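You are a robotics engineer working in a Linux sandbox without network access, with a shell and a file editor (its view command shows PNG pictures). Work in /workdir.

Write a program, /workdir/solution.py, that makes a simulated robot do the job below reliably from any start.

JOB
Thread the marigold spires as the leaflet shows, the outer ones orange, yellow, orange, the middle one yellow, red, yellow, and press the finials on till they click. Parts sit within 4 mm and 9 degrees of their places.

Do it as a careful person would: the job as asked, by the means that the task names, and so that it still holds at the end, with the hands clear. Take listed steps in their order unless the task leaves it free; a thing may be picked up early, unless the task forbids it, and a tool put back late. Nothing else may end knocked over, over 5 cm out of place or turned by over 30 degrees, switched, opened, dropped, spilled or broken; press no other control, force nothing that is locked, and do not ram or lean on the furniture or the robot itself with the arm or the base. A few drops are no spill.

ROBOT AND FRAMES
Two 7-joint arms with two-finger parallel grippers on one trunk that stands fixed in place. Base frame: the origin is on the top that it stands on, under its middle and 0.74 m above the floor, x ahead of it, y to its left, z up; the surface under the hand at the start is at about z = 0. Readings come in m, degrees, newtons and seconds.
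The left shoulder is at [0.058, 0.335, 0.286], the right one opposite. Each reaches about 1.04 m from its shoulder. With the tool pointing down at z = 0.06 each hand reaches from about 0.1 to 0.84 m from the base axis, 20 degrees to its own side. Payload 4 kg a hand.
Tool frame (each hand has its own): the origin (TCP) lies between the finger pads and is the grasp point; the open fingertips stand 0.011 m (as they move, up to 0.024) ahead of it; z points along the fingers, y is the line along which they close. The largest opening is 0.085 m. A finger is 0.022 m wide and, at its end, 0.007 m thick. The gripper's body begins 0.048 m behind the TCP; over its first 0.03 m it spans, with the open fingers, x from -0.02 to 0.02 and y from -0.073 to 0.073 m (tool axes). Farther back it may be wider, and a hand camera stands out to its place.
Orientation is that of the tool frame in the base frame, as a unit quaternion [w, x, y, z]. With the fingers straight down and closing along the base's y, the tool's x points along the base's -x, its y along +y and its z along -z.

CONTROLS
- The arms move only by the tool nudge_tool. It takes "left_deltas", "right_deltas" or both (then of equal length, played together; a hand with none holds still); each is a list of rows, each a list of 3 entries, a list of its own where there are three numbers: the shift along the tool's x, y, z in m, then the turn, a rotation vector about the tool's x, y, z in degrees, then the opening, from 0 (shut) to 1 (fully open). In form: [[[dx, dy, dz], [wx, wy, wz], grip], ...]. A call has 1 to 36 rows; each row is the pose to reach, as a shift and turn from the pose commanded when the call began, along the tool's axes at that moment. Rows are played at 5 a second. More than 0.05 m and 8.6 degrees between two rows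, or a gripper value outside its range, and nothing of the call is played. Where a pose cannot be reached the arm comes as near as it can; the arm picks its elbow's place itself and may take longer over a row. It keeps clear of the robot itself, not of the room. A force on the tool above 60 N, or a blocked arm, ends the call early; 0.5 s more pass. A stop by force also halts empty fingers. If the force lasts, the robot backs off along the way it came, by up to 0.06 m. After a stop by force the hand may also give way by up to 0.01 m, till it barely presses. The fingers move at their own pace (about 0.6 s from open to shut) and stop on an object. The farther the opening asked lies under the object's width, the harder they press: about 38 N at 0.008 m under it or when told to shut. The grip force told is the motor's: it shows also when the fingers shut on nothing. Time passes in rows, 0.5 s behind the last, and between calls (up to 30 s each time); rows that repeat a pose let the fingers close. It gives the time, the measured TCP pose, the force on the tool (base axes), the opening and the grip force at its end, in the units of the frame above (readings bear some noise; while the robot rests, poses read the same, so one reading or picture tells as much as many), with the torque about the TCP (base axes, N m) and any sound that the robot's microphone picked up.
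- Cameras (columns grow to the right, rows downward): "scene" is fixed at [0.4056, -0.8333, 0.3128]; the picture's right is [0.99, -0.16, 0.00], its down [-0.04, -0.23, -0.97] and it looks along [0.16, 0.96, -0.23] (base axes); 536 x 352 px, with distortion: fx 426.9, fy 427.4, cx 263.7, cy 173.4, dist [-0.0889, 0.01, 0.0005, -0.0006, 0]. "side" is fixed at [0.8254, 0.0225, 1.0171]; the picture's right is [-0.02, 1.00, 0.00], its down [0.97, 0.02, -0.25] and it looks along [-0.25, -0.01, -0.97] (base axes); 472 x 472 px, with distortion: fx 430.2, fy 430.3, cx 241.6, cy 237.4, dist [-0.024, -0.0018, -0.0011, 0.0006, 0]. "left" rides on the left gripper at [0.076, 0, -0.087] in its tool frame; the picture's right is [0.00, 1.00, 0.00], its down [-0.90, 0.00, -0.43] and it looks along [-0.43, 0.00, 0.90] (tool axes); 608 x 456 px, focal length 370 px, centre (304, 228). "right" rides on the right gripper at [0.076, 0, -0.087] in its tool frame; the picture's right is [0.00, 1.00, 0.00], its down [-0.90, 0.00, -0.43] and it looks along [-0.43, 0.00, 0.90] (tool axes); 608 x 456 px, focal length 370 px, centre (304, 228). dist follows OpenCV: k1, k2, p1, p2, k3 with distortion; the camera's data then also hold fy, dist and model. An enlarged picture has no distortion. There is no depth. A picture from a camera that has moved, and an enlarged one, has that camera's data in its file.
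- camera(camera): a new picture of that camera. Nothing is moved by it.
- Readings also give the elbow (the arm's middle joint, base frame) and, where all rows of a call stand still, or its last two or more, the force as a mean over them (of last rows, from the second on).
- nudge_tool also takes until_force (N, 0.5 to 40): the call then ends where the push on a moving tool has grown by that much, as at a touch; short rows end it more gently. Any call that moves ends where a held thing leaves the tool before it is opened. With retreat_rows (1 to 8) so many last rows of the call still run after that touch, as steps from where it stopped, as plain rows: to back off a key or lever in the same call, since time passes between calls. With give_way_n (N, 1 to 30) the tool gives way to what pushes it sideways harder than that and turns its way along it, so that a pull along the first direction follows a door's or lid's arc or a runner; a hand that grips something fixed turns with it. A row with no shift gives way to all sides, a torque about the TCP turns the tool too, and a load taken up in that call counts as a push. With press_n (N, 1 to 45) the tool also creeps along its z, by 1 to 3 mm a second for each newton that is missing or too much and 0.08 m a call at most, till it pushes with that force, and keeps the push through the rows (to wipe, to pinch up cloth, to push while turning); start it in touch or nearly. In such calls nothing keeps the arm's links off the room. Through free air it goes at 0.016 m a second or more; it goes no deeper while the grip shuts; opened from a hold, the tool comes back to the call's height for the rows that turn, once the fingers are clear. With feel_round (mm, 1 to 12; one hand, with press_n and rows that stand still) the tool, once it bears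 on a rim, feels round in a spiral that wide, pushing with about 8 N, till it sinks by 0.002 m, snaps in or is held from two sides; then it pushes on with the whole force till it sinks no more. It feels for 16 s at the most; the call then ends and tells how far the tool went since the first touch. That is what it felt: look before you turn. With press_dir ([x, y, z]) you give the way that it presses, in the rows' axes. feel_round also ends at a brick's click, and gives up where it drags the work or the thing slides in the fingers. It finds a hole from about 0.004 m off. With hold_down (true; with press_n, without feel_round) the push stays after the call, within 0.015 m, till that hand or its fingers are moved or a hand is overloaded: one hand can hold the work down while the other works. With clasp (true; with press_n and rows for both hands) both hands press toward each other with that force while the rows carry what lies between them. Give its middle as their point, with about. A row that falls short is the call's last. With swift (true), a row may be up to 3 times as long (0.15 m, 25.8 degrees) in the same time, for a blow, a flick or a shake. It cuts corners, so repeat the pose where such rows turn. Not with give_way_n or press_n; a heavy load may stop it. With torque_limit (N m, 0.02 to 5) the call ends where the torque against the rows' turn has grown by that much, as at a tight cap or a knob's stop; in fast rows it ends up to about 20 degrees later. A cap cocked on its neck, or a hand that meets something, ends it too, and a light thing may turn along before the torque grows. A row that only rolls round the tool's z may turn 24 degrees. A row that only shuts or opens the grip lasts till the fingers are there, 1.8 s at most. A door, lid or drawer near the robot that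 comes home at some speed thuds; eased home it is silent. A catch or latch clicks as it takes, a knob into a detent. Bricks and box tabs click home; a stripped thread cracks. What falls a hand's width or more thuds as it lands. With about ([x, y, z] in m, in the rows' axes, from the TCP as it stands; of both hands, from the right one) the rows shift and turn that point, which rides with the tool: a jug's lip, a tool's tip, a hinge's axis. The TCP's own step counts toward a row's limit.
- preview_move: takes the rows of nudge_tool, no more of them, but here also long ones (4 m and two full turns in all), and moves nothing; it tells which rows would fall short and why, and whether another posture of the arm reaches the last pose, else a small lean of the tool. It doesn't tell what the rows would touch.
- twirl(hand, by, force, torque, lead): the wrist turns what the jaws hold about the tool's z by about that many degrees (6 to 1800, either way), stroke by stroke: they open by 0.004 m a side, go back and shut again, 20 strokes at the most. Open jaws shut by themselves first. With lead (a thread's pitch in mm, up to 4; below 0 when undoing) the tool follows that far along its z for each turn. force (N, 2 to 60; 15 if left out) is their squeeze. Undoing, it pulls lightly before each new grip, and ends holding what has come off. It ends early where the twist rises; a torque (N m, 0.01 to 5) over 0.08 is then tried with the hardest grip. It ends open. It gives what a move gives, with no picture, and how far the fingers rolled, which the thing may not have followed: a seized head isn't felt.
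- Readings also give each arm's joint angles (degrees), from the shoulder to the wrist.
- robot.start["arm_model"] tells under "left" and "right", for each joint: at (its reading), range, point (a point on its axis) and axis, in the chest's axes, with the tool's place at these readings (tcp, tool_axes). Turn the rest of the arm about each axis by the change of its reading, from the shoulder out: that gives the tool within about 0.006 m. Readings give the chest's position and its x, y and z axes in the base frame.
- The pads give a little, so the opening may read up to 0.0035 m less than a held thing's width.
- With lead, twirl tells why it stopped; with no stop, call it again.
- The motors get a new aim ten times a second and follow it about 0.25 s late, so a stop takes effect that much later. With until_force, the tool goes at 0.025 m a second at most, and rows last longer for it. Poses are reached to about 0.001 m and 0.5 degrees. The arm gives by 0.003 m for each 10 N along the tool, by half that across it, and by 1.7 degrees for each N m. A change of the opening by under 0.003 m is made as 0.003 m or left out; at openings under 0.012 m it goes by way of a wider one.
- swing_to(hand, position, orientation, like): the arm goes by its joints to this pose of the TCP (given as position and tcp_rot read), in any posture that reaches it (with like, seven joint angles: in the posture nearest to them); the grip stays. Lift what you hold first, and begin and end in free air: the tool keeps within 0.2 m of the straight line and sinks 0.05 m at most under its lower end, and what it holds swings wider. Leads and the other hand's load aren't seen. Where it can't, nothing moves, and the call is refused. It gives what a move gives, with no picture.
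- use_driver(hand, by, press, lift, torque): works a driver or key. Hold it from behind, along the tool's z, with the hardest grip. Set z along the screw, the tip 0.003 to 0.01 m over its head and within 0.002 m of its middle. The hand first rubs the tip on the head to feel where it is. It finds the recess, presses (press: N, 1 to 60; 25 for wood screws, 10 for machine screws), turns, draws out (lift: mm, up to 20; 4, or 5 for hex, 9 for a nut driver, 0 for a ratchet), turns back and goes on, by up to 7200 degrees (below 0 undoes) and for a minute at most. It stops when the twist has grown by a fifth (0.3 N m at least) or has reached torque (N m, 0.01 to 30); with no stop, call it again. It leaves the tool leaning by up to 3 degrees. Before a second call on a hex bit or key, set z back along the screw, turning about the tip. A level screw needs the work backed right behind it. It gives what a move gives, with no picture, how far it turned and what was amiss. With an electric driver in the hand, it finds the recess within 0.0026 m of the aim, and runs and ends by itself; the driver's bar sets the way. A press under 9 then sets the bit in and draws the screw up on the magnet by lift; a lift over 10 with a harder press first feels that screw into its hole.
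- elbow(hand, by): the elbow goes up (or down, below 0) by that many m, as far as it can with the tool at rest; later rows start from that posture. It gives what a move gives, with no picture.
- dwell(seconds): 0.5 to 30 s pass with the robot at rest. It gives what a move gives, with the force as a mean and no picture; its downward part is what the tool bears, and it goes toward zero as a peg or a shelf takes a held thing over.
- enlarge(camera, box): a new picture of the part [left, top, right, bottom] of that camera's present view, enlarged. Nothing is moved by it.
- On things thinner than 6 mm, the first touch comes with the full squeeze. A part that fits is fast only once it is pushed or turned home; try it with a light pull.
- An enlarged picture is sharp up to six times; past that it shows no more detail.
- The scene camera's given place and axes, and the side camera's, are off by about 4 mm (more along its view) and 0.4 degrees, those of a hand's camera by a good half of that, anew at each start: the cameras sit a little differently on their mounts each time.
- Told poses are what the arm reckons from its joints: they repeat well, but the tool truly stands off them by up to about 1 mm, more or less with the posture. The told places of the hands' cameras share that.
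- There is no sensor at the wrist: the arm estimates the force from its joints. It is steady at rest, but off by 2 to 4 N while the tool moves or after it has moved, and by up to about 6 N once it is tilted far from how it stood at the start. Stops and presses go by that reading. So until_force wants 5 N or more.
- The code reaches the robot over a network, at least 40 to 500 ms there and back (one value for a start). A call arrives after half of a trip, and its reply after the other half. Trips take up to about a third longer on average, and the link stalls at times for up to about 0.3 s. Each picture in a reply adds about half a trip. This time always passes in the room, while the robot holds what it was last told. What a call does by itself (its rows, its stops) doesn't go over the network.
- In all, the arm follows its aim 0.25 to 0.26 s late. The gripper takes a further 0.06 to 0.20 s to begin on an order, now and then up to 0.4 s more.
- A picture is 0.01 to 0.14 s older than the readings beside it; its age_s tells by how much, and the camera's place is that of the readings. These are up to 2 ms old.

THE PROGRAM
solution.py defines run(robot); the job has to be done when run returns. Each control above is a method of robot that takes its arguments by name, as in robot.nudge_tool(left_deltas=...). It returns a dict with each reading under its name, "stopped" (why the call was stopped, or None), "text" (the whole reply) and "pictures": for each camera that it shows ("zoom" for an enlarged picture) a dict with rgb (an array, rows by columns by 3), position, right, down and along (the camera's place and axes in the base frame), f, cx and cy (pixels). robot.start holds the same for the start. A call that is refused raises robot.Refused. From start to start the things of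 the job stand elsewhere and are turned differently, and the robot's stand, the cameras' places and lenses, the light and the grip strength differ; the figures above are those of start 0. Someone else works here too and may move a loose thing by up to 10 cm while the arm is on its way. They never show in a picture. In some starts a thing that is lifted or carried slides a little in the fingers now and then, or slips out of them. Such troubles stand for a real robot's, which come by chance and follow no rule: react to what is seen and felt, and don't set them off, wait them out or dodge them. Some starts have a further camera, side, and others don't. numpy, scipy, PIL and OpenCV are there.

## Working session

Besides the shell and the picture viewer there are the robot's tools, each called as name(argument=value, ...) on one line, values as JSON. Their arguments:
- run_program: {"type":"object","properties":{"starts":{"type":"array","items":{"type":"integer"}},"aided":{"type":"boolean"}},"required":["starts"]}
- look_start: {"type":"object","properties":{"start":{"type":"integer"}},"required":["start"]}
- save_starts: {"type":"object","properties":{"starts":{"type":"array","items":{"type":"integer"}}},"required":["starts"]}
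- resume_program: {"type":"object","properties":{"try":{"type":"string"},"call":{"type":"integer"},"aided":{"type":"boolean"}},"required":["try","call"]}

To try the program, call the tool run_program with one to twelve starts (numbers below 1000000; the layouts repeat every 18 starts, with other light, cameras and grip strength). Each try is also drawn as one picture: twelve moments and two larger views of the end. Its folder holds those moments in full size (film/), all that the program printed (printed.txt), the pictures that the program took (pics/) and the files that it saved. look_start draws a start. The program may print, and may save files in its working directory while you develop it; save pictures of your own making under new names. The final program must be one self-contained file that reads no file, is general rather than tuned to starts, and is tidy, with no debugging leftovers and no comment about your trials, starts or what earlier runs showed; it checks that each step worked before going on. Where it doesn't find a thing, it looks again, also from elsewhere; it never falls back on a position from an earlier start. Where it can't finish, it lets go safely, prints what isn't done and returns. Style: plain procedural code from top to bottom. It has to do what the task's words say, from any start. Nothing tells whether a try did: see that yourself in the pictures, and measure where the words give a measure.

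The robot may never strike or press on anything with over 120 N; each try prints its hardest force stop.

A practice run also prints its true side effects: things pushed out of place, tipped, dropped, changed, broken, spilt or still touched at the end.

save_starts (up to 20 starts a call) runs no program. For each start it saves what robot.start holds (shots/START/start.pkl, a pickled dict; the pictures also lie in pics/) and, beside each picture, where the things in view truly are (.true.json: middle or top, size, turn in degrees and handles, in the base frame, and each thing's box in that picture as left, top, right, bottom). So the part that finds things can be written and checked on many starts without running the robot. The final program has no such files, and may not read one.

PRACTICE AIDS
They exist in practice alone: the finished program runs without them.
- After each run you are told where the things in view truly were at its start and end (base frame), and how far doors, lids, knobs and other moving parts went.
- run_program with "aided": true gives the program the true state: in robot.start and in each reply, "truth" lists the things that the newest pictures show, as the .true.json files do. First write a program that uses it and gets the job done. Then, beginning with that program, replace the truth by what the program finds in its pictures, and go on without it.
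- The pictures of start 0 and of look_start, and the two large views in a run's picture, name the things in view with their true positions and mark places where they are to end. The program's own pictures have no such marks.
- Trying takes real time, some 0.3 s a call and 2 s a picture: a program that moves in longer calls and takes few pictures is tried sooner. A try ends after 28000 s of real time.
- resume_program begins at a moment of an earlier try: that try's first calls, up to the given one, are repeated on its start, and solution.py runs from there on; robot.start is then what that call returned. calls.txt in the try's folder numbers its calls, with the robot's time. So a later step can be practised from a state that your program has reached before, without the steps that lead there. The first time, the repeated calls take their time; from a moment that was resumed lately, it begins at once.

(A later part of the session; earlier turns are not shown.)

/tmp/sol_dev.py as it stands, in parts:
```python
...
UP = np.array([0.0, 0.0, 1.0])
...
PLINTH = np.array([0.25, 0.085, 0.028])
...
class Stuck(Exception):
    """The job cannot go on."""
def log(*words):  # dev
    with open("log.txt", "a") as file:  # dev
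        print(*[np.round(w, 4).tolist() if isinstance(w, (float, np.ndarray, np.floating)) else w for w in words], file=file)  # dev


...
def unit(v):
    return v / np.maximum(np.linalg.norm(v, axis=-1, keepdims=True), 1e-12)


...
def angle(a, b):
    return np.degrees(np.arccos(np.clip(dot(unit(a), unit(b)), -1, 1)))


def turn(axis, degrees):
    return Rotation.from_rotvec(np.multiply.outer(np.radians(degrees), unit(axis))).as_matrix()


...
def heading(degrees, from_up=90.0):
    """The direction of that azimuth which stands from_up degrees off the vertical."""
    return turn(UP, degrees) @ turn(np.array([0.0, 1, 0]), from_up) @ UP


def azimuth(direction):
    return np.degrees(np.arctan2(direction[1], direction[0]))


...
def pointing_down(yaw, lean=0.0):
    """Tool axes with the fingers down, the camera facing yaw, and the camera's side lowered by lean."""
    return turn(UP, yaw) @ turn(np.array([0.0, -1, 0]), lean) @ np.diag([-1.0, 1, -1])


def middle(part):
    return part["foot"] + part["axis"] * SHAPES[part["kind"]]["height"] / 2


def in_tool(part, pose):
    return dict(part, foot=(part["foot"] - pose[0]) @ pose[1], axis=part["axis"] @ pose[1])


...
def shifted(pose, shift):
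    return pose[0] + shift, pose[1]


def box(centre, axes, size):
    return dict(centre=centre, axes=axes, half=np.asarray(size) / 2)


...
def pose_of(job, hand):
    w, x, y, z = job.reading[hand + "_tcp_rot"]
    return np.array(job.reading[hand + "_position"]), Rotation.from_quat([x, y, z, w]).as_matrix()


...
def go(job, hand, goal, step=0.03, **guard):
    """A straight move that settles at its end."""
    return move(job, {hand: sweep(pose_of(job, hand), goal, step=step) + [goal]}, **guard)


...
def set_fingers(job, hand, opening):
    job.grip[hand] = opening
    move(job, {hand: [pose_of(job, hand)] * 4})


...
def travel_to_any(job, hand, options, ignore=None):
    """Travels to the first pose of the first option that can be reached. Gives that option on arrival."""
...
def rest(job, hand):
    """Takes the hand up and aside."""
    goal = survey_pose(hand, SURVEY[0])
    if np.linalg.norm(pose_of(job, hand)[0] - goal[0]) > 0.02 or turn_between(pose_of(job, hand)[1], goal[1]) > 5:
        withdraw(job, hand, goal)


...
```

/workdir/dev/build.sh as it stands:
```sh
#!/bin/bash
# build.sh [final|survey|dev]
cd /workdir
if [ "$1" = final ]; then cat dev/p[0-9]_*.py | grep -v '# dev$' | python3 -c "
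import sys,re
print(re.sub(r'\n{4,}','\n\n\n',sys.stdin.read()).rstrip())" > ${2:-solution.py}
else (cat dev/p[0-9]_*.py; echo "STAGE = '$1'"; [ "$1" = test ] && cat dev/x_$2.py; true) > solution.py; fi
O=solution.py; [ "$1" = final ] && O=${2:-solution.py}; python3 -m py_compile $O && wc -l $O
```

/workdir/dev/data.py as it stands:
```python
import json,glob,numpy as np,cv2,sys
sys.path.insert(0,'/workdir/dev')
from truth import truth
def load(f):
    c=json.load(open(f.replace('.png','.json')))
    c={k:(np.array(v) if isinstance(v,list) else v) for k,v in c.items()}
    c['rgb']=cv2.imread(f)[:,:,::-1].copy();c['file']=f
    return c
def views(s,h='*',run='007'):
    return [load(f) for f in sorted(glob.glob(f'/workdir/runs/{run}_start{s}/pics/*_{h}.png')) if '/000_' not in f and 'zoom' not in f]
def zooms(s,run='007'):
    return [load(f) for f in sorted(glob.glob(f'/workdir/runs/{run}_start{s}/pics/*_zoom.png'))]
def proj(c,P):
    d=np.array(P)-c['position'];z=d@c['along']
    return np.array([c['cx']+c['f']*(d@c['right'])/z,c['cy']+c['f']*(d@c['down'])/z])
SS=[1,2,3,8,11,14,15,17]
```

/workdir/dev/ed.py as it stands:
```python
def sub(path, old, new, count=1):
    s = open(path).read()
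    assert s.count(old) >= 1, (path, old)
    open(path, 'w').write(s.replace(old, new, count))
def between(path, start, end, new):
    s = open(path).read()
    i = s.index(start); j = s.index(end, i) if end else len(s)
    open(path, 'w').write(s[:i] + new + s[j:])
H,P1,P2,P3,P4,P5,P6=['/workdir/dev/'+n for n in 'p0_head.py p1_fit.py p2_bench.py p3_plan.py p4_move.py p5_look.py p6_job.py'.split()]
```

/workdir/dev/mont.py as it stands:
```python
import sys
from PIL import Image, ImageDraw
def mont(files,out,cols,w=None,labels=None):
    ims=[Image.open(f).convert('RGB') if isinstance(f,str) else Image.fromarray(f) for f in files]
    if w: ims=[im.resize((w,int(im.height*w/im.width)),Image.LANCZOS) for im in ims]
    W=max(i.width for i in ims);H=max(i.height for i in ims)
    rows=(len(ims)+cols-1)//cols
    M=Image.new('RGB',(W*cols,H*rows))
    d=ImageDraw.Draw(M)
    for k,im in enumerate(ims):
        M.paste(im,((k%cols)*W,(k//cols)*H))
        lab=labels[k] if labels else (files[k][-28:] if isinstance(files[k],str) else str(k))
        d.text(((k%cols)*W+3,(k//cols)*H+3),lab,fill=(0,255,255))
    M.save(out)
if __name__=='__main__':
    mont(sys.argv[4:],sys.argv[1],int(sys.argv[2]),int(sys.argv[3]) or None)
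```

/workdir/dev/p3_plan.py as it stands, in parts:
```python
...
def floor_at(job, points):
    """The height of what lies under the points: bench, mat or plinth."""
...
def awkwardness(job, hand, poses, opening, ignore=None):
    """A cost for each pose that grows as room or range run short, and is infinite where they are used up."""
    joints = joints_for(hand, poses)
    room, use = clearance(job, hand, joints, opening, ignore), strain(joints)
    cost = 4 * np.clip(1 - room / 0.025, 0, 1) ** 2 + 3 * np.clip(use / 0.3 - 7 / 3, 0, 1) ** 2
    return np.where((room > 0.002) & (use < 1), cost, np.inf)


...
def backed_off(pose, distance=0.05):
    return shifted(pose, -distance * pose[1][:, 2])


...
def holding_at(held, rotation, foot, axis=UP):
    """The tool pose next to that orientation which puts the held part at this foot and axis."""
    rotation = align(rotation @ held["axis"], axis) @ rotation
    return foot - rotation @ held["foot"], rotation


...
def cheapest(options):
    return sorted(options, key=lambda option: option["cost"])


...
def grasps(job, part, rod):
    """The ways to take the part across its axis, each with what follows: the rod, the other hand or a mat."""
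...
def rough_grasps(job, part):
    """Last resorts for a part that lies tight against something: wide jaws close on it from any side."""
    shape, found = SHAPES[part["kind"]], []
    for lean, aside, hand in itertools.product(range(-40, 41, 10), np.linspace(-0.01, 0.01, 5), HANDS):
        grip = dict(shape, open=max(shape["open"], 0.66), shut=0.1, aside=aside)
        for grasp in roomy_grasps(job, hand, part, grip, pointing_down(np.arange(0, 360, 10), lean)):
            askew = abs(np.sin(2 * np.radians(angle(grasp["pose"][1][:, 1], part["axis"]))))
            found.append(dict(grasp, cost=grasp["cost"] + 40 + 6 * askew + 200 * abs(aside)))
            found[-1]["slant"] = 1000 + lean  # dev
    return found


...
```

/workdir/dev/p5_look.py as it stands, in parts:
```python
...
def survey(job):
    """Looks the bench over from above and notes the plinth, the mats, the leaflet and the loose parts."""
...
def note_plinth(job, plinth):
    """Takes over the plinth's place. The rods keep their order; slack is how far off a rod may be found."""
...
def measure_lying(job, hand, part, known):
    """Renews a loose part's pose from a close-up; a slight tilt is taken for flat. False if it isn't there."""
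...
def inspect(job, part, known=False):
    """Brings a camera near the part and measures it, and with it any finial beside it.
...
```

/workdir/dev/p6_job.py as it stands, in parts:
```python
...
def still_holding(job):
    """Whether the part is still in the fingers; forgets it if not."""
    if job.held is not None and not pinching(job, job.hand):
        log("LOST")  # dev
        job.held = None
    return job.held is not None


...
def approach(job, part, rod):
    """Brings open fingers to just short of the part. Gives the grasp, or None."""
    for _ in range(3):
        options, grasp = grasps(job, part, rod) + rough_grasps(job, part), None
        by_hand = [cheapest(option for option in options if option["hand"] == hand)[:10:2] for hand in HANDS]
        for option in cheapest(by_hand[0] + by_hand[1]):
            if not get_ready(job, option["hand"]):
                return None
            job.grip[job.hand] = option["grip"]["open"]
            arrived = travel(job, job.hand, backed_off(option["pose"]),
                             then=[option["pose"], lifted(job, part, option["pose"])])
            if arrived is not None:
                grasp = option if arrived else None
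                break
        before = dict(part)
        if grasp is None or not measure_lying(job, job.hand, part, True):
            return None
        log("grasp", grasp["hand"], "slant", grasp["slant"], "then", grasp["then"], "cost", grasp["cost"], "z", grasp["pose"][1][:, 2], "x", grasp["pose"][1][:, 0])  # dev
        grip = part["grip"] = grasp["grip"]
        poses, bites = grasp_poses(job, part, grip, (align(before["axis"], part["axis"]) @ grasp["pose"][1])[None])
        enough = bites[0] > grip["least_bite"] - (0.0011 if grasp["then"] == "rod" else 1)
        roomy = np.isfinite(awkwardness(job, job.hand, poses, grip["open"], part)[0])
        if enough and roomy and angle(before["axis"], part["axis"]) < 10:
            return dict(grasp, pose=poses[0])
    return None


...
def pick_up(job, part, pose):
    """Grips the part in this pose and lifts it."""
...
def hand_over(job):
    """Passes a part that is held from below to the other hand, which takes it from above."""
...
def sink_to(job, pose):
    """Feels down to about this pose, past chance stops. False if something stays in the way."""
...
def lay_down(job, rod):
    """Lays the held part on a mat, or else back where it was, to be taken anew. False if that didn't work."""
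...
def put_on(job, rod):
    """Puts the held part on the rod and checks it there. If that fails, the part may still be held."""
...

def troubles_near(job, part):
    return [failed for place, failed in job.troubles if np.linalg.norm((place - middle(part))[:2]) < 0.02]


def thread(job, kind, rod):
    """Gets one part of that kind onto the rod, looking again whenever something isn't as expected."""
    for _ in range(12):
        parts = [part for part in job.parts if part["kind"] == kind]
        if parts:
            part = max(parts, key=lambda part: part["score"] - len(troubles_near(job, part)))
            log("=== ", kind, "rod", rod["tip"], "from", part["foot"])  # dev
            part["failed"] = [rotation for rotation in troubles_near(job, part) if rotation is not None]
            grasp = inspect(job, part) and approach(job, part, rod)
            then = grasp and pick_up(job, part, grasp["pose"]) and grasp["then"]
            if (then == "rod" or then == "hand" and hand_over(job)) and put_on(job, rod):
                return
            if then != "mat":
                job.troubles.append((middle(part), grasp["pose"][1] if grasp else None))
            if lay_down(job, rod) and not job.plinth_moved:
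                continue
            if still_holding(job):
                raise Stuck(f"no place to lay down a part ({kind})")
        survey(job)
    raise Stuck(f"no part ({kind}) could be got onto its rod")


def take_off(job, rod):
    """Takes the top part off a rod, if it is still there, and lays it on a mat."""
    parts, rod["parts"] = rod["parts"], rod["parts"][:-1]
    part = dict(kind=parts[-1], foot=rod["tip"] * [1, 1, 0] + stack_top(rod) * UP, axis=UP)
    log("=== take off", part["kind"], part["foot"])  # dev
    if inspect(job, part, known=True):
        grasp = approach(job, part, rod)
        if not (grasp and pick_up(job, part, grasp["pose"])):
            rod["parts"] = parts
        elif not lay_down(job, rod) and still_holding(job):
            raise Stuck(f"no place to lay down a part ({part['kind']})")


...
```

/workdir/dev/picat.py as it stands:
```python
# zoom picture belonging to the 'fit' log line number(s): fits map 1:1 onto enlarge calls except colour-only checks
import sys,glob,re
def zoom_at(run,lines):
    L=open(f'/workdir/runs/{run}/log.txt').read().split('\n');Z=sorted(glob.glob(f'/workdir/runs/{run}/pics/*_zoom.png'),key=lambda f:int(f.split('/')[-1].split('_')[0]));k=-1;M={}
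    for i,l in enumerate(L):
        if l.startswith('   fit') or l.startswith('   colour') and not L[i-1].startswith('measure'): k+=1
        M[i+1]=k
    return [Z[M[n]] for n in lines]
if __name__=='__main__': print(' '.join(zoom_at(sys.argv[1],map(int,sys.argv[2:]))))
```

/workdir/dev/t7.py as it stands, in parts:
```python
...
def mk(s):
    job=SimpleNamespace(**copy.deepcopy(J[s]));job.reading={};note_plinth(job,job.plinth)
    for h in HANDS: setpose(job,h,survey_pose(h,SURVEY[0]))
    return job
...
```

```bash
cd /workdir; L=runs/033_start62/log.txt; sed -n '718,728p;801,813p;1066,1086p;1132,1152p' $L | cut -c1-250
```

```text
===  finial rod [0.5704, -0.0111, 0.15] from [0.55, -0.1675, 0.008]
swing right [0.55, -0.1675, 0.22] err [-0.3, 0.6, -0.2] dq [50, 25, 12, -3, -2, -22, 7] off [0, 0, 1, 0, 0, 0, 1] dt=9.0  t=877
move right 3 [0.55, -0.1675, 0.149] err [-0.1, -0.7, 0.2] 0.2 F [0.6, -0.4, -1.5] 0.0355 0.0 [18, 36, 0, 86, 0, 58, 27] eo=0.00  t=881
   fit [0.5328, -0.1642, 0.008] [0.9818, -0.1791, 0.0638] petals 0.00 agree 0.76 painted 0.94
measure finial [0.5534, -0.168, 0.0093] tilt 86.3 az -10 truth 
move right 3 [0.5499, -0.1682, 0.26] err [1.2, 0.4, -1.1] 0.0 F [1.2, -0.1, -0.3] 0.0568 0.0 [18, 30, 0, 75, 0, 75, 27] eo=0.00  t=886
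swing right [0.4606, -0.226, 0.22] err [0.5, 0.0, 0.1] dq [-31, -9, 0, 39, -48, -16, -82] off [0, 0, 2, 0, 0, 1, 1] dt=5.1  t=891
move right 6 [0.55, -0.2017, 0.0655] err [-0.4, 0.2, 0.1] 0.1 F [1.2, -0.5, 0.4] 0.0568 0.1 [-10, 46, -2, 104, -59, 46, -43] eo=0.01  t=900
   fit [0.5343, -0.1586, 0.0076] [0.9461, -0.3028, 0.1151] petals 0.00 agree 0.44 painted 1.00
move right 4 [0.5496, -0.2015, 0.22] err [-0.4, -0.9, -0.6] 0.1 F [-0.4, -0.2, -1.0] 0.0568 0.0 [-7, 30, 2, 98, -48, 62, -64] eo=0.00  t=903
swing right [0.4, -0.46, 0.4] err [-0.0, -0.3, -0.6] dq [-13, -24, -2, -15, 48, 29, 84] off [-1, 0, 0, 0, 0, 0, 1] dt=5.2  t=908
===  finial rod [0.5851, 0.0726, 0.15] from [0.5525, -0.1675, 0.008]
move right 1 [0.5145, 0.0471, 0.26] err [0.5, 0.2, 0.9] 0.1 F [1.3, 0.0, -0.5] 0.0355 0.1 [46, 24, 0, 94, 22, 37, 140] eo=0.00  t=1004
swing right [0.5525, -0.1675, 0.26] err [0.3, 0.4, -0.4] dq [-27, 7, 0, -20, -22, 38, -248] off [1, 0, 2, 0, -1, 0, 2] dt=13.4  t=1017
move right 1 [0.5527, -0.1672, 0.2227] err [0.9, 0.3, 0.5] 0.4 F [0.0, -0.4, 0.1] 0.0355 0.1 [20, 32, 2, 78, -1, 70, -108] eo=0.00  t=1018
move right 3 [0.5525, -0.1675, 0.149] err [-0.3, -0.3, -0.6] 0.5 F [0.9, 0.3, 0.6] 0.0355 0.0 [19, 37, 2, 85, -2, 58, -106] eo=0.00  t=1022
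   fit [0.5334, -0.1632, 0.0081] [0.981, -0.1779, 0.0778] petals 0.00 agree 0.81 painted 1.00
measure finial [0.554, -0.1669, 0.0097] tilt 85.5 az -10 truth 
move right 2 [0.5522, -0.1678, 0.22] err [-0.8, -0.3, 0.5] 0.0 F [1.2, -0.5, -1.6] 0.0568 0.1 [19, 32, 1, 79, -1, 69, -107] eo=0.00  t=1026
swing right [0.5506, -0.2006, 0.26] err [0.3, -0.2, -0.3] dq [-26, -5, -1, 15, -44, -4, 37] off [-1, 0, 0, 0, 0, 0, 0] dt=3.2  t=1029
move right 1 [0.5508, -0.2008, 0.221] err [0.6, 0.3, -0.3] 0.1 F [0.5, 0.3, 0.3] 0.0568 0.1 [-9, 30, -1, 97, -47, 61, -65] eo=0.01  t=1030
move right 5 [0.5506, -0.2006, 0.066] err [-0.9, 0.8, -0.1] 0.1 F [0.5, 0.3, -0.3] 0.0568 0.0 [-12, 47, -6, 104, -57, 44, -45] eo=0.02  t=1038
   fit [0.5343, -0.1589, 0.0078] [0.952, -0.2864, 0.1081] petals 0.00 agree 0.46 painted 1.00
move right 4 [0.5497, -0.1998, 0.22] err [0.7, -0.8, 0.8] 0.3 F [0.9, -1.3, -1.9] 0.0568 0.1 [-9, 30, -1, 98, -47, 61, -65] eo=0.00  t=1040
===  finial rod [0.5851, 0.0726, 0.15] from [0.5525, -0.1675, 0.008]
swing right [0.5525, -0.1675, 0.22] err [0.3, 0.3, 0.2] dq [57, 25, 20, -3, -3, -22, 8] off [0, 0, 1, 0, 0, 0, 1] dt=8.1  t=1509
move right 3 [0.5525, -0.1675, 0.149] err [0.0, 0.2, -0.7] 0.2 F [0.9, -0.8, 0.2] 0.0355 0.1 [18, 37, 0, 85, 0, 58, 27] eo=0.00  t=1513
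   fit [0.5328, -0.164, 0.0083] [0.9818, -0.1795, 0.0622] petals 0.00 agree 0.80 painted 0.94
measure finial [0.5534, -0.1678, 0.0096] tilt 86.4 az -10 truth 
move right 4 [0.5525, -0.1673, 0.3] err [-0.4, -0.3, 1.1] 0.2 F [1.8, -0.6, -0.8] 0.0564 0.0 [18, 29, 0, 68, 0, 82, 27] eo=0.00  t=1517
swing right [0.5507, -0.1978, 0.22] err [0.2, 0.1, -0.3] dq [-26, 1, 0, 29, -47, -22, -92] off [-1, 0, 0, 0, 0, 1, 0] dt=5.5  t=1522
move right 5 [0.5507, -0.1978, 0.069] err [-0.3, 0.4, 0.1] 0.4 F [0.7, 0.1, -1.6] 0.0564 0.0 [-11, 46, -4, 104, -58, 45, -45] eo=0.02  t=1529
   fit [0.5335, -0.1627, 0.0088] [0.9813, -0.1747, 0.0811] petals 0.00 agree 0.62 painted 1.00
measure finial [0.5541, -0.1664, 0.0105] tilt 85.3 az -10 truth 
grasp right slant 1040 then mat cost 45.1308 z [0.1116, 0.633, -0.766] x [-0.133, -0.7544, -0.6428]
move right 2 [0.5523, -0.1867, 0.0585] err [0.5, -0.3, 0.1] 0.4 F [0.8, 0.2, 0.1] 0.0564 0.1 [-11, 48, -6, 104, -60, 42, -42] eo=0.03  t=1531
move right 8 [0.5566, -0.1646, 0.0317] err [-0.2, -0.2, 0.2] 0.2 F [0.8, 0.0, -0.7] 0.0564 0.1 [-9, 51, -8, 104, -63, 39, -40] eo=0.03  t=1533
   fit [0.5334, -0.1631, 0.0089] [0.9823, -0.1671, 0.0846] petals 0.00 agree 0.57 painted 0.98
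measure finial [0.554, -0.1666, 0.0106] tilt 85.1 az -10 truth 
move right 4 [0.5564, -0.1648, 0.0319] err [-0.3, 0.2, -0.1] 0.1 F [1.1, -1.0, -0.6] 0.008 0.4 [-9, 51, -8, 104, -63, 39, -40] eo=0.03  t=1536
move right 4 [0.5561, -0.1646, 0.0318] err [0.1, -0.1, -0.1] 0.2 F [0.2, 0.2, -1.2] 0.0559 0.0 [-9, 51, -8, 104, -63, 39, -40] eo=0.03  t=1538
move right 3 [0.5504, -0.1962, 0.07] err [-0.1, -0.0, -0.1] 0.2 F [0.0, 0.2, 0.0] 0.0559 0.2 [-11, 46, -5, 105, -58, 44, -43] eo=0.02  t=1539
move right 4 [0.5503, -0.1962, 0.22] err [-0.1, 0.7, 0.9] 0.3 F [1.0, -0.4, -0.7] 0.0559 0.0 [-8, 30, 0, 98, -48, 60, -64] eo=0.00  t=1541
swing right [0.4, -0.46, 0.4] err [0.2, -0.2, -0.2] dq [-12, -23, 0, -16, 48, 31, 84] off [0, 0, 1, 0, 0, 0, 1] dt=5.2  t=1546
move left 7 [0.34, 0.235, 0.39] err [-1.6, -0.1, 0.4] 0.3 F [-0.9, 0.1, -0.8] 0.0852 0.0 [-109, 6, -134, 95, 8, 86, -50] eo=0.01  t=1548
===  finial rod [0.5851, 0.0726, 0.15] from [0.5725, -0.1775, 0.008]
swing right [0.5725, -0.1775, 0.22] err [0.4, 0.3, 0.2] dq [48, 27, 11, -7, -2, -21, -37] off [-1, 0, 0, 0, 0, 0, 0] dt=8.3  t=1619
move right 3 [0.5725, -0.1775, 0.149] err [-0.9, -0.7, 0.4] 0.4 F [0.2, 0.1, -1.5] 0.0352 0.1 [16, 39, 0, 81, 0, 61, -17] eo=0.00  t=1623
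   fit [0.5523, -0.1708, 0.0083] [0.9442, -0.327, 0.0396] petals 0.00 agree 0.82 painted 0.95
measure finial [0.5722, -0.1776, 0.0092] tilt 87.7 az -19 truth 
move right 3 [0.5716, -0.1782, 0.26] err [-0.2, -0.1, -0.2] 0.1 F [1.3, 0.9, -0.3] 0.0564 0.1 [16, 33, 0, 70, 0, 77, -17] eo=0.00  t=1626
swing right [0.564, -0.2075, 0.22] err [0.1, -0.7, 0.4] dq [-24, -5, 0, 32, -51, -24, -53] off [0, 0, 1, 0, 0, 1, 1] dt=3.6  t=1630
move right 5 [0.564, -0.2075, 0.0697] err [-0.3, 0.5, -0.5] 0.3 F [1.2, -0.6, 0.8] 0.0564 0.1 [-12, 45, -6, 108, -66, 39, -44] eo=0.03  t=1637
   fit [0.5522, -0.1718, 0.0108] [0.9519, -0.3051, 0.0268] petals 0.00 agree 0.67 painted 1.00
measure finial [0.5722, -0.1782, 0.0114] tilt 88.5 az -18 truth 
grasp right slant 1040 then mat cost 44.8345 z [0.2198, 0.604, -0.766] x [-0.262, -0.7198, -0.6428]
move right 2 [0.5687, -0.1983, 0.0592] err [0.2, 0.4, 0.1] 0.6 F [0.5, -1.9, -0.5] 0.0564 0.1 [-12, 47, -6, 106, -66, 39, -44] eo=0.03  t=1639
move right 7 [0.5756, -0.1769, 0.0324] err [-0.8, -0.1, -0.1] 0.5 F [-0.1, -0.3, 0.6] 0.0564 0.1 [-9, 51, -7, 104, -68, 36, -44] eo=0.03  t=1641
   fit [0.5538, -0.169, 0.009] [0.927, -0.3662, 0.0805] petals 0.00 agree 0.53 painted 0.98
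measure finial [0.5733, -0.1767, 0.0107] tilt 85.4 az -22 truth 
move right 4 [0.5748, -0.177, 0.0323] err [0.9, -0.1, 0.3] 0.4 F [1.1, -0.5, 0.0] 0.008 0.1 [-9, 51, -7, 104, -67, 36, -44] eo=0.03  t=1644
move right 4 [0.5757, -0.1771, 0.0326] err [0.0, 0.0, 0.0] 0.0 F [1.1, -0.4, 0.0] 0.0564 0.1 [-9, 51, -7, 104, -67, 36, -44] eo=0.03  t=1646
move right 3 [0.5658, -0.2075, 0.0707] err [-0.1, -0.6, -0.2] 0.4 F [0.7, 0.1, -0.4] 0.0564 0.2 [-12, 45, -5, 106, -64, 41, -46] eo=0.02  t=1647
move right 4 [0.5657, -0.2081, 0.22] err [-1.7, 0.1, 0.5] 0.2 F [0.9, -0.2, -0.2] 0.0564 0.0 [-8, 29, 1, 100, -51, 56, -69] eo=0.00  t=1648
swing right [0.4, -0.46, 0.4] err [0.7, -0.2, 0.3] dq [-12, -22, -1, -18, 51, 35, 89] off [-2, 0, -2, -1, 0, 0, 1] dt=5.5  t=1654
move left 7 [0.36, 0.22, 0.39] err [-0.4, -0.1, 0.4] 0.3 F [-0.2, -1.1, 0.6] 0.0852 0.0 [-101, 3, -122, 93, 4, 84, -21] eo=0.00  t=1656
```

```bash
cd /workdir; python3 dev/mont.py dev/m1.png 2 600 $(python3 dev/picat.py 033_start62 721 726 1074 1079); cat dev/t30.py; cat dev/lib.py
```

```text
# which parts beside the plinth can be taken
from t7 import *
import sys
from multiprocessing import Pool
def one(a):
    kind,tilt,along,gap,yaw,side=a
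    job=mk(13);job.hand='left';job.parts=[]
    for r,ps in zip(job.rods,(5,5,4)): r['parts']=['leaf','orange','yellow','orange','finial'][:ps]
    A=job.plinth['axes'];sh=SHAPES[kind]
    ax=A@heading(yaw,tilt)
    n=A[:,1]*side if along is not None else -A[:,0]
    c=min(abs(ax@n),1);ext=(c*sh['height']/2+np.sqrt(1-c*c)*sh['radius']*(.85 if kind=='finial' else 1)) if kind=='finial' else np.hypot(c*.016,np.sqrt(1-c*c)*sh['radius'])
    mid=job.plinth['centre']*[1,1,0]+(A[:,0]*along+n*(.0425+gap+ext) if along is not None else n*(.125+gap+ext)+A[:,1]*.025*side)+UP*(.0103 if kind=='finial' else .0215 if tilt else sh['height']/2)
    part=dict(kind=kind,foot=mid-ax*sh['height']/2,axis=ax,measured=True);job.parts.append(part)
    g=grasps(job,part,job.rods[2]);r=rough_grasps(job,part)
    return ('R' if any(x['then']=='rod' for x in g) else 'm' if g else 'x' if r else '.')
if __name__=='__main__':
  job=mk(13);print(job.plinth['centre'],job.leaflet['centre'])
  with Pool(8) as P:
    for kind,tilt in (('finial',87),):
        for along,side in ((-.085,1),(-.04,1),(-.085,-1),(0,-1),(None,1)):
            yaws=(0,5,175,180,185,355) if tilt else [0]
            print(kind,tilt,along,side,[ ''.join(P.map(one,[(kind,tilt,along,gap,yaw,side) for yaw in yaws])) for gap in (-.002,0,)],flush=True)
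import glob,sys
sys.path.insert(0,'/workdir/dev')
for _f in sorted(glob.glob('/workdir/dev/p[0-9]_*.py')): exec(compile(open(_f).read(),_f,'exec'))
from data import load,views,zooms,truth,SS
from mont import mont
np.set_printoptions(precision=4,suppress=True,linewidth=150)
def log(*a): print(*a)
def prep(p,g=(1,1,1)):
    p['image']=(p['rgb']*np.array(g)).astype(np.float32);return p
def L(run,n):
    return prep(load(glob.glob(f'/workdir/runs/{run}_*/pics/{n:03d}_*.png')[0]))
def draw(pic,shape,f,im=None):
    im=pic['rgb'].copy() if im is None else im
    if f is not None:
        for u in edge_pixels(pic,shape['outline'],f['foot'],f['axis'])[1]: cv2.circle(im,tuple(np.round(u*16).astype(int)),16,(0,255,255),-1,cv2.LINE_AA,4)
    return im
```

View /workdir/dev/m1.png

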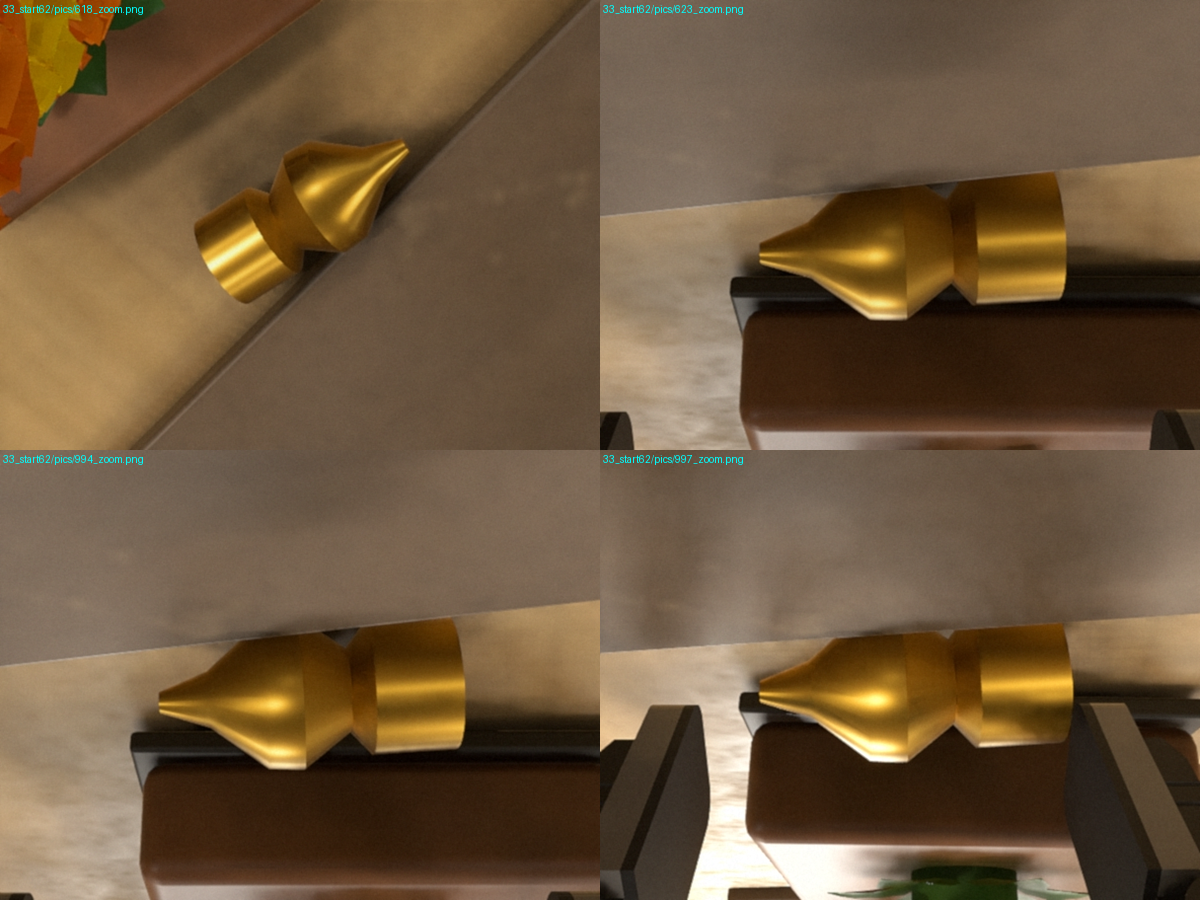

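```bash
cd /workdir; python3 - <<'EOF'
import sys; sys.path.insert(0,'dev')
from ed import *
sub(P3,'''            askew = abs(np.sin(2 * np.radians(angle(grasp["pose"][1][:, 1], part["axis"]))))
            found.append(dict(grasp, cost=grasp["cost"] + 40 + 6 * askew + 200 * abs(aside)))
''','''            held = in_tool(part, grasp["pose"])
            askew = abs(np.sin(2 * np.arcsin(np.clip(held["axis"][1], -1, 1))))
            off_pads = max(abs(middle(held)[0]) - 0.005, 0)
            found.append(dict(grasp, cost=grasp["cost"] + 40 + 6 * askew + 700 * off_pads))
''')
sub(P6,'''        before = dict(part)
        if grasp is None or not measure_lying(job, job.hand, part, True):
            return None
''','''        if grasp is None:
            return None
        before, part["tried"] = dict(part), grasp["pose"][1]
        if not measure_lying(job, job.hand, part, True):
            return None
''')
between(P6,'def troubles_near','def take_off','''def troubles_near(job, part):
    """For each earlier failure at this spot the orientation of the grasp; None if it never came to one."""
    return [tried for place, tried in job.troubles if np.linalg.norm((place - middle(part))[:2]) < 0.02]


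def promise(job, part):
    return part["score"] - sum(2 if tried is None else 0.3 for tried in troubles_near(job, part))


def thread(job, kind, rod):
    """Gets one part of that kind onto the rod, looking again whenever something isn't as expected."""
    for _ in range(16):
        parts = [part for part in job.parts if part["kind"] == kind]
        if parts:
            part = max(parts, key=lambda part: promise(job, part))
            log("=== ", kind, "rod", rod["tip"], "from", part["foot"])  # dev
            part["failed"] = [tried for tried in troubles_near(job, part) if tried is not None]
            grasp = inspect(job, part) and approach(job, part, rod)
            then = grasp and pick_up(job, part, grasp["pose"]) and grasp["then"]
            if (then == "rod" or then == "hand" and hand_over(job)) and put_on(job, rod):
                return
            if then != "mat":
                job.troubles.append((middle(part), part.get("tried")))
            if lay_down(job, rod) and not job.plinth_moved:
                continue
            if still_holding(job):
                raise Stuck(f"no place to lay down a part ({kind})")
        survey(job)
    raise Stuck(f"no part ({kind}) could be got onto its rod")


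''')
EOF
grep -n "^mat\|^plinth\|^leaflet" runs/033_start62/log.txt | sed -n '9,12p'
cat > dev/t34.py <<'EOF'
from t7 import *
job=mk(8);job.hand='right';note_plinth(job,box(np.array([.569,-.012,.014]),turn(UP,80),PLINTH))
print([ (m['centre'],azimuth(m['axes'][:,0])) for m in job.mats])
for r,ps in zip(job.rods,(5,5,4)): r['parts']=['leaf','orange','yellow','orange','finial'][:ps]
print([r['tip'] for r in job.rods])
if job.rods[0]['tip'][1]>0: job.rods.reverse()
for r,ps in zip(job.rods,(5,5,4)): r['parts']=['leaf','orange','yellow','orange','finial'][:ps]
part=dict(kind='finial',foot=np.array([0.5328, -0.164, 0.0083]),axis=unit(np.array([0.9818, -0.1795, 0.0622])),measured=True);job.parts=[part]
for g in cheapest(grasps(job,part,job.rods[2])+rough_grasps(job,part))[:12]:
    h=in_tool(part,g['pose']);print(round(g['cost'],1),g['hand'],g['slant'],'bite',round(g['bite']*1000,1),'mid',middle(h)*1000,'axis',h['axis'],'z',g['pose'][1][:,2])
EOF
cd dev; python3 t34.py
```

```text
713:plinth 0.90 [0.5704, -0.0111, 0.0] 80
714:leaflet 2.37/0.98 [0.2812, -0.036, 0.0] 84
715:mat 0.98 [0.5743, 0.2911, 0.0] 10
716:mat 0.89 [0.5966, -0.2956, 0.0] 2
[(array([ 0.5968, -0.3006,  0.004 ]), np.float64(2.0)), (array([0.5767, 0.2897, 0.004 ]), np.float64(8.0))]
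[array([ 0.5542, -0.0957,  0.15  ]), array([ 0.569, -0.012,  0.15 ]), array([0.5838, 0.0717, 0.15  ])]
44.9 right 1020 bite 7.5 mid [ 7.7746  2.4951 16.3274] axis [-0.0154 -0.998  -0.0606] z [ 0.0594  0.3368 -0.9397]
45.2 right 1020 bite 5.5 mid [ 2.3677  2.4545 18.4755] axis [ 0.1474 -0.9818 -0.1198] z [ 0.      0.342  -0.9397]
45.3 right 1030 bite 5.0 mid [ 3.6891  2.4545 19.035 ] axis [ 0.1244 -0.9818 -0.1436] z [ 0.     0.5   -0.866]
45.4 right 1040 bite 5.5 mid [ 4.8985  2.4545 18.5835] axis [ 0.0975 -0.9818 -0.163 ] z [ 0.      0.6428 -0.766 ]
45.6 right 1030 bite 8.0 mid [ 9.0641  2.4951 15.8185] axis [-0.0257 -0.998  -0.057 ] z [ 0.0868  0.4924 -0.866 ]
46.1 right 960 bite 5.5 mid [-4.8985 -2.4545 18.5835] axis [-0.0975  0.9818 -0.163 ] z [ 0.      0.6428 -0.766 ]
46.1 right 1040 bite 9.0 mid [10.2302  2.4951 14.8052] axis [-0.0352 -0.998  -0.0517] z [ 0.1116  0.633  -0.766 ]
47.0 right 1010 bite 6.5 mid [ 0.9743  2.4545 17.407 ] axis [ 0.166  -0.9818 -0.0924] z [ 0.      0.1736 -0.9848]
47.0 right 1020 bite 7.5 mid [ 7.3677  2.4545 16.4755] axis [ 0.1474 -0.9818 -0.1198] z [ 0.      0.342  -0.9397]
47.1 right 960 bite 9.0 mid [-10.2302  -2.4951  14.8052] axis [ 0.0352  0.998  -0.0517] z [ 0.1116  0.633  -0.766 ]
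47.6 right 1040 bite 5.5 mid [ 4.5772  2.3393 18.8531] axis [ 0.226  -0.9357 -0.2709] z [-0.1116  0.633  -0.766 ]
47.7 right 970 bite 5.0 mid [-3.6891 -2.4545 19.035 ] axis [-0.1244  0.9818 -0.1436] z [ 0.     0.5   -0.866]
```

```bash
cd /workdir; dev/build.sh dev
```

```text
1639 solution.py
```

run_program(starts=[62])

```text
start 62: the program ran to its end; ended at 991 s after 641 calls; force stops 0; side effects: none; picture: runs/034_start62/film.png
truly, at the start (base frame, m): teak plinth middle [0.499, 0.009, 0.075], turned 83.0 degrees; leaf ring middle [0.718, -0.256, 0.015], turned 65.0 degrees; leaf ring middle [0.464, -0.308, 0.013], turned 92.0 degrees; leaf ring middle [0.543, -0.268, 0.016], turned 10.0 degrees; orange silk marigold middle [0.664, 0.229, 0.024], turned -171.0 degrees; yellow silk marigold middle [0.64, 0.387, 0.024], turned -131.0 degrees; orange silk marigold middle [0.652, 0.308, 0.024], turned -91.0 degrees; yellow silk marigold middle [0.561, 0.375, 0.024], turned -51.0 degrees; red silk marigold middle [0.459, 0.371, 0.024], turned -10.0 degrees; yellow silk marigold middle [0.506, 0.204, 0.024], turned 29.0 degrees; orange silk marigold middle [0.585, 0.217, 0.024], turned 69.0 degrees; yellow silk marigold middle [0.494, 0.284, 0.024], turned 109.0 degrees; orange silk marigold middle [0.573, 0.296, 0.024], turned 149.0 degrees; brass finial middle [0.641, -0.404, 0.018], turned 12.0 degrees; brass finial middle [0.654, -0.352, 0.018], turned 135.0 degrees; brass finial middle [0.702, -0.134, 0.01], turned -109.0 degrees
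truly, at the end (base frame, m): teak plinth middle [0.499, 0.009, 0.075], turned 83.0 degrees; leaf ring middle [0.509, 0.093, 0.036], turned 50.0 degrees; leaf ring middle [0.5, 0.008, 0.036], turned 100.0 degrees; leaf ring middle [0.489, -0.076, 0.036], turned 2.0 degrees; orange silk marigold middle [0.509, 0.092, 0.06], turned -170.0 degrees; yellow silk marigold middle [0.51, 0.094, 0.092], turned -154.0 degrees; orange silk marigold middle [0.509, 0.093, 0.124], turned -90.0 degrees; yellow silk marigold middle [0.498, 0.008, 0.124], turned -63.0 degrees; red silk marigold middle [0.498, 0.009, 0.092], turned -26.0 degrees; yellow silk marigold middle [0.498, 0.009, 0.06], turned 34.0 degrees; orange silk marigold middle [0.488, -0.076, 0.124], turned 65.0 degrees; yellow silk marigold middle [0.487, -0.075, 0.092], turned 103.0 degrees; orange silk marigold middle [0.488, -0.075, 0.06], turned 152.0 degrees; brass finial middle [0.499, 0.009, 0.162], turned 115.0 degrees; brass finial middle [0.488, -0.076, 0.162], turned -99.0 degrees; brass finial middle [0.509, 0.093, 0.162], turned 9.0 degrees
end t=991 surveys 3 troubles 2
```

```bash
cd /workdir; cat > dev/x_tight.py <<'EOF'


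def test(job):
    global put_on
    rng = np.random.default_rng(int(job.parts[0]["foot"][0] * 1e4) + 1)

    def put_on(job, rod):
        log("=== GOT IT")
        return lay_down(job, rod)

    for trial in range(4):
        for rod in job.rods:
            rod["parts"] = []
        parts = sorted([p for p in job.parts if p["kind"] == "finial"], key=lambda p: -p["score"])
        part = parts[0]
        grasp = inspect(job, part) and approach(job, part, job.rods[1])
        if not (grasp and pick_up(job, part, grasp["pose"])):
            survey(job)
            continue
        A, c = job.plinth["axes"], job.plinth["centre"] * [1, 1, 0]
        done = False
        for _ in range(40):
            gap, way = rng.uniform(0.012, 0.028), rng.choice([-1, 1])
            if rng.random() < 0.5:
                n = A[:, 0] * rng.choice([-1, 1]); spot = c + n * (0.125 + gap) + A[:, 1] * rng.uniform(-0.02, 0.02)
            else:
                n = A[:, 1] * rng.choice([-1, 1]); spot = c + n * (0.0425 + gap) + A[:, 0] * rng.uniform(-0.1, 0.1)
            axis = heading(azimuth(n) + 90 * way + rng.uniform(-8, 8), 87)
            level = turn(UP, -azimuth(pointing_down(0) @ job.held["axis"])) @ pointing_down(0)
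            for rise in (0.013, 0.02, 0.03):
                foot = spot + (rise + floor_at(job, spot[None])[0]) * UP - 0.021 * axis
                pose = holding_at(job.held, turn(UP, azimuth(axis)) @ level, foot, axis)
                poses = [shifted(pose, 0.04 * UP), pose, backed_off(pose)]
                if np.isfinite(awkwardness(job, job.hand, poses, 0.31).max()) and travel_to_any(job, job.hand, [poses]):
                    done = True
                    break
            if done:
                break
        if not done or not still_holding(job):
            lay_down(job, job.rods[1]); survey(job)
            continue
        sink_to(job, pose)
        job.held = None
        set_fingers(job, job.hand, 0.32)
        go(job, job.hand, backed_off(pose_of(job, job.hand)))
        rest(job, job.hand)
        for rod, count in zip(job.rods, (5, 5, 4)):
            rod["parts"] = ["leaf", "orange", "yellow", "orange", "finial"][:count]
        keep = [p["foot"] for p in job.parts if p["kind"] == "finial"]
        job.troubles = [(foot, None) for foot in keep] * 5
        log("=== TRIAL", trial, "gap %.0f" % (gap * 1000), "local", (spot - c) @ A, "spot", spot, "rise", rise)
        survey(job)
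        try:
            thread(job, "finial", job.rods[2])
        except Stuck:
            log("=== STUCK")
            return False
    return False
EOF
dev/build.sh test tight
```

```text
1697 solution.py
```

run_program(starts=[44,49,37,40], aided=true)

```text
start 44: the program ran to its end; ended at 580 s after 380 calls; force stops 0; side effects: none; picture: runs/035_start44/film.png
truly, at the start (base frame, m): teak plinth middle [0.499, 0.008, 0.075], turned 83.0 degrees; leaf ring middle [0.718, -0.257, 0.015], turned 65.0 degrees; leaf ring middle [0.464, -0.308, 0.013], turned 91.0 degrees; leaf ring middle [0.543, -0.268, 0.016], turned 10.0 degrees; orange silk marigold middle [0.664, 0.229, 0.024], turned -171.0 degrees; yellow silk marigold middle [0.64, 0.387, 0.024], turned -131.0 degrees; orange silk marigold middle [0.652, 0.308, 0.024], turned -91.0 degrees; yellow silk marigold middle [0.561, 0.375, 0.024], turned -51.0 degrees; red silk marigold middle [0.459, 0.371, 0.024], turned -10.0 degrees; yellow silk marigold middle [0.506, 0.204, 0.024], turned 29.0 degrees; orange silk marigold middle [0.585, 0.216, 0.024], turned 69.0 degrees; yellow silk marigold middle [0.494, 0.283, 0.024], turned 109.0 degrees; orange silk marigold middle [0.573, 0.295, 0.024], turned 149.0 degrees; brass finial middle [0.641, -0.404, 0.018], turned 12.0 degrees; brass finial middle [0.653, -0.352, 0.018], turned 135.0 degrees; brass finial middle [0.702, -0.134, 0.01], turned -109.0 degrees
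truly, at the end (base frame, m): teak plinth middle [0.499, 0.008, 0.075], turned 83.0 degrees; leaf ring middle [0.718, -0.257, 0.015], turned 65.0 degrees; leaf ring middle [0.466, -0.314, 0.014], turned 100.0 degrees; leaf ring middle [0.543, -0.268, 0.016], turned 10.0 degrees; orange silk marigold middle [0.664, 0.229, 0.024], turned -171.0 degrees; yellow silk marigold middle [0.64, 0.387, 0.024], turned -131.0 degrees; orange silk marigold middle [0.652, 0.308, 0.024], turned -91.0 degrees; yellow silk marigold middle [0.561, 0.375, 0.024], turned -51.0 degrees; red silk marigold middle [0.459, 0.371, 0.024], turned -10.0 degrees; yellow silk marigold middle [0.506, 0.204, 0.024], turned 29.0 degrees; orange silk marigold middle [0.585, 0.216, 0.024], turned 69.0 degrees; yellow silk marigold middle [0.494, 0.283, 0.024], turned 109.0 degrees; orange silk marigold middle [0.573, 0.295, 0.024], turned 149.0 degrees; brass finial middle [0.429, -0.29, 0.01], turned -10.0 degrees; brass finial middle [0.654, -0.345, 0.018], turned -178.0 degrees; brass finial middle [0.702, -0.134, 0.01], turned -109.0 degrees

start 49: the program ran to its end; ended at 800 s after 425 calls; force stops 0; side effects: none; picture: runs/035_start49/film.png
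truly, at the start (base frame, m): teak plinth middle [0.532, 0.1, 0.075], turned 95.0 degrees; leaf ring middle [0.252, -0.163, 0.016], turned -167.0 degrees; leaf ring middle [0.332, -0.268, 0.016], turned -132.0 degrees; leaf ring middle [0.314, 0.012, 0.016], turned -50.0 degrees; orange silk marigold middle [0.757, 0.17, 0.024], turned 135.0 degrees; yellow silk marigold middle [0.87, 0.283, 0.024], turned 175.0 degrees; orange silk marigold middle [0.813, 0.226, 0.024], turned -145.0 degrees; yellow silk marigold middle [0.813, 0.339, 0.024], turned -105.0 degrees; red silk marigold middle [0.767, 0.438, 0.024], turned 141.0 degrees; yellow silk marigold middle [0.643, 0.283, 0.024], turned -25.0 degrees; orange silk marigold middle [0.7, 0.226, 0.024], turned 15.0 degrees; yellow silk marigold middle [0.7, 0.339, 0.024], turned 55.0 degrees; orange silk marigold middle [0.757, 0.283, 0.024], turned 95.0 degrees; brass finial middle [0.383, -0.207, 0.019], turned 90.0 degrees; brass finial middle [0.41, -0.09, 0.018], turned -100.0 degrees; brass finial middle [0.497, -0.054, 0.01], turned -112.0 degrees
truly, at the end (base frame, m): teak plinth middle [0.532, 0.1, 0.075], turned 95.0 degrees; leaf ring middle [0.252, -0.163, 0.016], turned -167.0 degrees; leaf ring middle [0.332, -0.268, 0.016], turned -132.0 degrees; leaf ring middle [0.314, 0.012, 0.016], turned -50.0 degrees; orange silk marigold middle [0.757, 0.17, 0.024], turned 135.0 degrees; yellow silk marigold middle [0.87, 0.283, 0.024], turned 175.0 degrees; orange silk marigold middle [0.813, 0.226, 0.024], turned -145.0 degrees; yellow silk marigold middle [0.813, 0.339, 0.024], turned -105.0 degrees; red silk marigold middle [0.767, 0.438, 0.024], turned 141.0 degrees; yellow silk marigold middle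 [0.643, 0.283, 0.024], turned -25.0 degrees; orange silk marigold middle [0.7, 0.226, 0.024], turned 15.0 degrees; yellow silk marigold middle [0.7, 0.339, 0.024], turned 55.0 degrees; orange silk marigold middle [0.757, 0.283, 0.024], turned 95.0 degrees; brass finial middle [0.383, -0.207, 0.019], turned 90.0 degrees; brass finial middle [0.431, -0.101, 0.018], turned 108.0 degrees; brass finial middle [0.497, -0.054, 0.01], turned -112.0 degrees

start 37: the program ran to its end; ended at 816 s after 411 calls; force stops 0; side effects: none; picture: runs/035_start37/film.png
truly, at the start (base frame, m): teak plinth middle [0.437, -0.096, 0.075], turned 70.0 degrees; leaf ring middle [0.354, -0.444, 0.015], turned -156.0 degrees; leaf ring middle [0.368, -0.284, 0.016], turned -80.0 degrees; leaf ring middle [0.578, -0.282, 0.016], turned -166.0 degrees; orange silk marigold middle [0.564, 0.121, 0.024], turned -176.0 degrees; yellow silk marigold middle [0.552, 0.28, 0.024], turned -136.0 degrees; orange silk marigold middle [0.558, 0.2, 0.024], turned -96.0 degrees; yellow silk marigold middle [0.472, 0.274, 0.024], turned -56.0 degrees; red silk marigold middle [0.379, 0.285, 0.024], turned -75.0 degrees; yellow silk marigold middle [0.405, 0.108, 0.024], turned 24.0 degrees; orange silk marigold middle [0.485, 0.114, 0.024], turned 64.0 degrees; yellow silk marigold middle [0.399, 0.188, 0.024], turned 104.0 degrees; orange silk marigold middle [0.478, 0.194, 0.024], turned 144.0 degrees; brass finial middle [0.611, -0.49, 0.012], turned 17.0 degrees; brass finial middle [0.642, -0.416, 0.01], turned 163.0 degrees; brass finial middle [0.612, -0.345, 0.011], turned -21.0 degrees
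truly, at the end (base frame, m): teak plinth middle [0.437, -0.097, 0.075], turned 70.0 degrees; leaf ring middle [0.354, -0.444, 0.015], turned -156.0 degrees; leaf ring middle [0.368, -0.284, 0.016], turned -80.0 degrees; leaf ring middle [0.578, -0.282, 0.016], turned -166.0 degrees; orange silk marigold middle [0.564, 0.121, 0.024], turned -176.0 degrees; yellow silk marigold middle [0.552, 0.28, 0.024], turned -136.0 degrees; orange silk marigold middle [0.558, 0.2, 0.024], turned -96.0 degrees; yellow silk marigold middle [0.472, 0.274, 0.024], turned -56.0 degrees; red silk marigold middle [0.379, 0.285, 0.024], turned -75.0 degrees; yellow silk marigold middle [0.405, 0.108, 0.024], turned 24.0 degrees; orange silk marigold middle [0.485, 0.114, 0.024], turned 64.0 degrees; yellow silk marigold middle [0.399, 0.188, 0.024], turned 104.0 degrees; orange silk marigold middle [0.478, 0.194, 0.024], turned 144.0 degrees; brass finial middle [0.494, -0.167, 0.01], turned -20.0 degrees; brass finial middle [0.481, -0.391, 0.018], turned -132.0 degrees; brass finial middle [0.612, -0.345, 0.011], turned -21.0 degrees

start 40: the program ran to its end; ended at 1022 s after 543 calls; force stops 0; side effects: none; picture: runs/035_start40/film.png
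truly, at the start (base frame, m): teak plinth middle [0.518, 0.132, 0.075], turned -157.0 degrees; leaf ring middle [0.207, -0.125, 0.016], turned -59.0 degrees; leaf ring middle [0.251, -0.046, 0.016], turned 81.0 degrees; leaf ring middle [0.34, 0.039, 0.016], turned 44.0 degrees; orange silk marigold middle [0.757, 0.17, 0.024], turned 135.0 degrees; yellow silk marigold middle [0.87, 0.283, 0.024], turned 175.0 degrees; orange silk marigold middle [0.813, 0.226, 0.024], turned -145.0 degrees; yellow silk marigold middle [0.813, 0.339, 0.024], turned -105.0 degrees; red silk marigold middle [0.78, 0.424, 0.024], turned 129.0 degrees; yellow silk marigold middle [0.643, 0.283, 0.024], turned -25.0 degrees; orange silk marigold middle [0.7, 0.226, 0.024], turned 15.0 degrees; yellow silk marigold middle [0.7, 0.339, 0.024], turned 55.0 degrees; orange silk marigold middle [0.757, 0.283, 0.024], turned 95.0 degrees; brass finial middle [0.321, -0.224, 0.019], turned -41.0 degrees; brass finial middle [0.354, -0.14, 0.019], turned -81.0 degrees; brass finial middle [0.507, -0.152, 0.01], turned -24.0 degrees
truly, at the end (base frame, m): teak plinth middle [0.518, 0.132, 0.075], turned -157.0 degrees; leaf ring middle [0.207, -0.125, 0.016], turned -59.0 degrees; leaf ring middle [0.251, -0.046, 0.016], turned 81.0 degrees; leaf ring middle [0.34, 0.039, 0.016], turned 44.0 degrees; orange silk marigold middle [0.757, 0.17, 0.024], turned 135.0 degrees; yellow silk marigold middle [0.87, 0.283, 0.024], turned 175.0 degrees; orange silk marigold middle [0.813, 0.226, 0.024], turned -145.0 degrees; yellow silk marigold middle [0.813, 0.339, 0.024], turned -105.0 degrees; red silk marigold middle [0.78, 0.424, 0.024], turned 129.0 degrees; yellow silk marigold middle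 [0.643, 0.283, 0.024], turned -25.0 degrees; orange silk marigold middle [0.7, 0.226, 0.024], turned 15.0 degrees; yellow silk marigold middle [0.7, 0.339, 0.024], turned 55.0 degrees; orange silk marigold middle [0.757, 0.283, 0.024], turned 95.0 degrees; brass finial middle [0.638, 0.196, 0.01], turned 14.0 degrees; brass finial middle [0.378, -0.145, 0.018], turned 160.0 degrees; brass finial middle [0.507, -0.152, 0.01], turned -24.0 degrees
```

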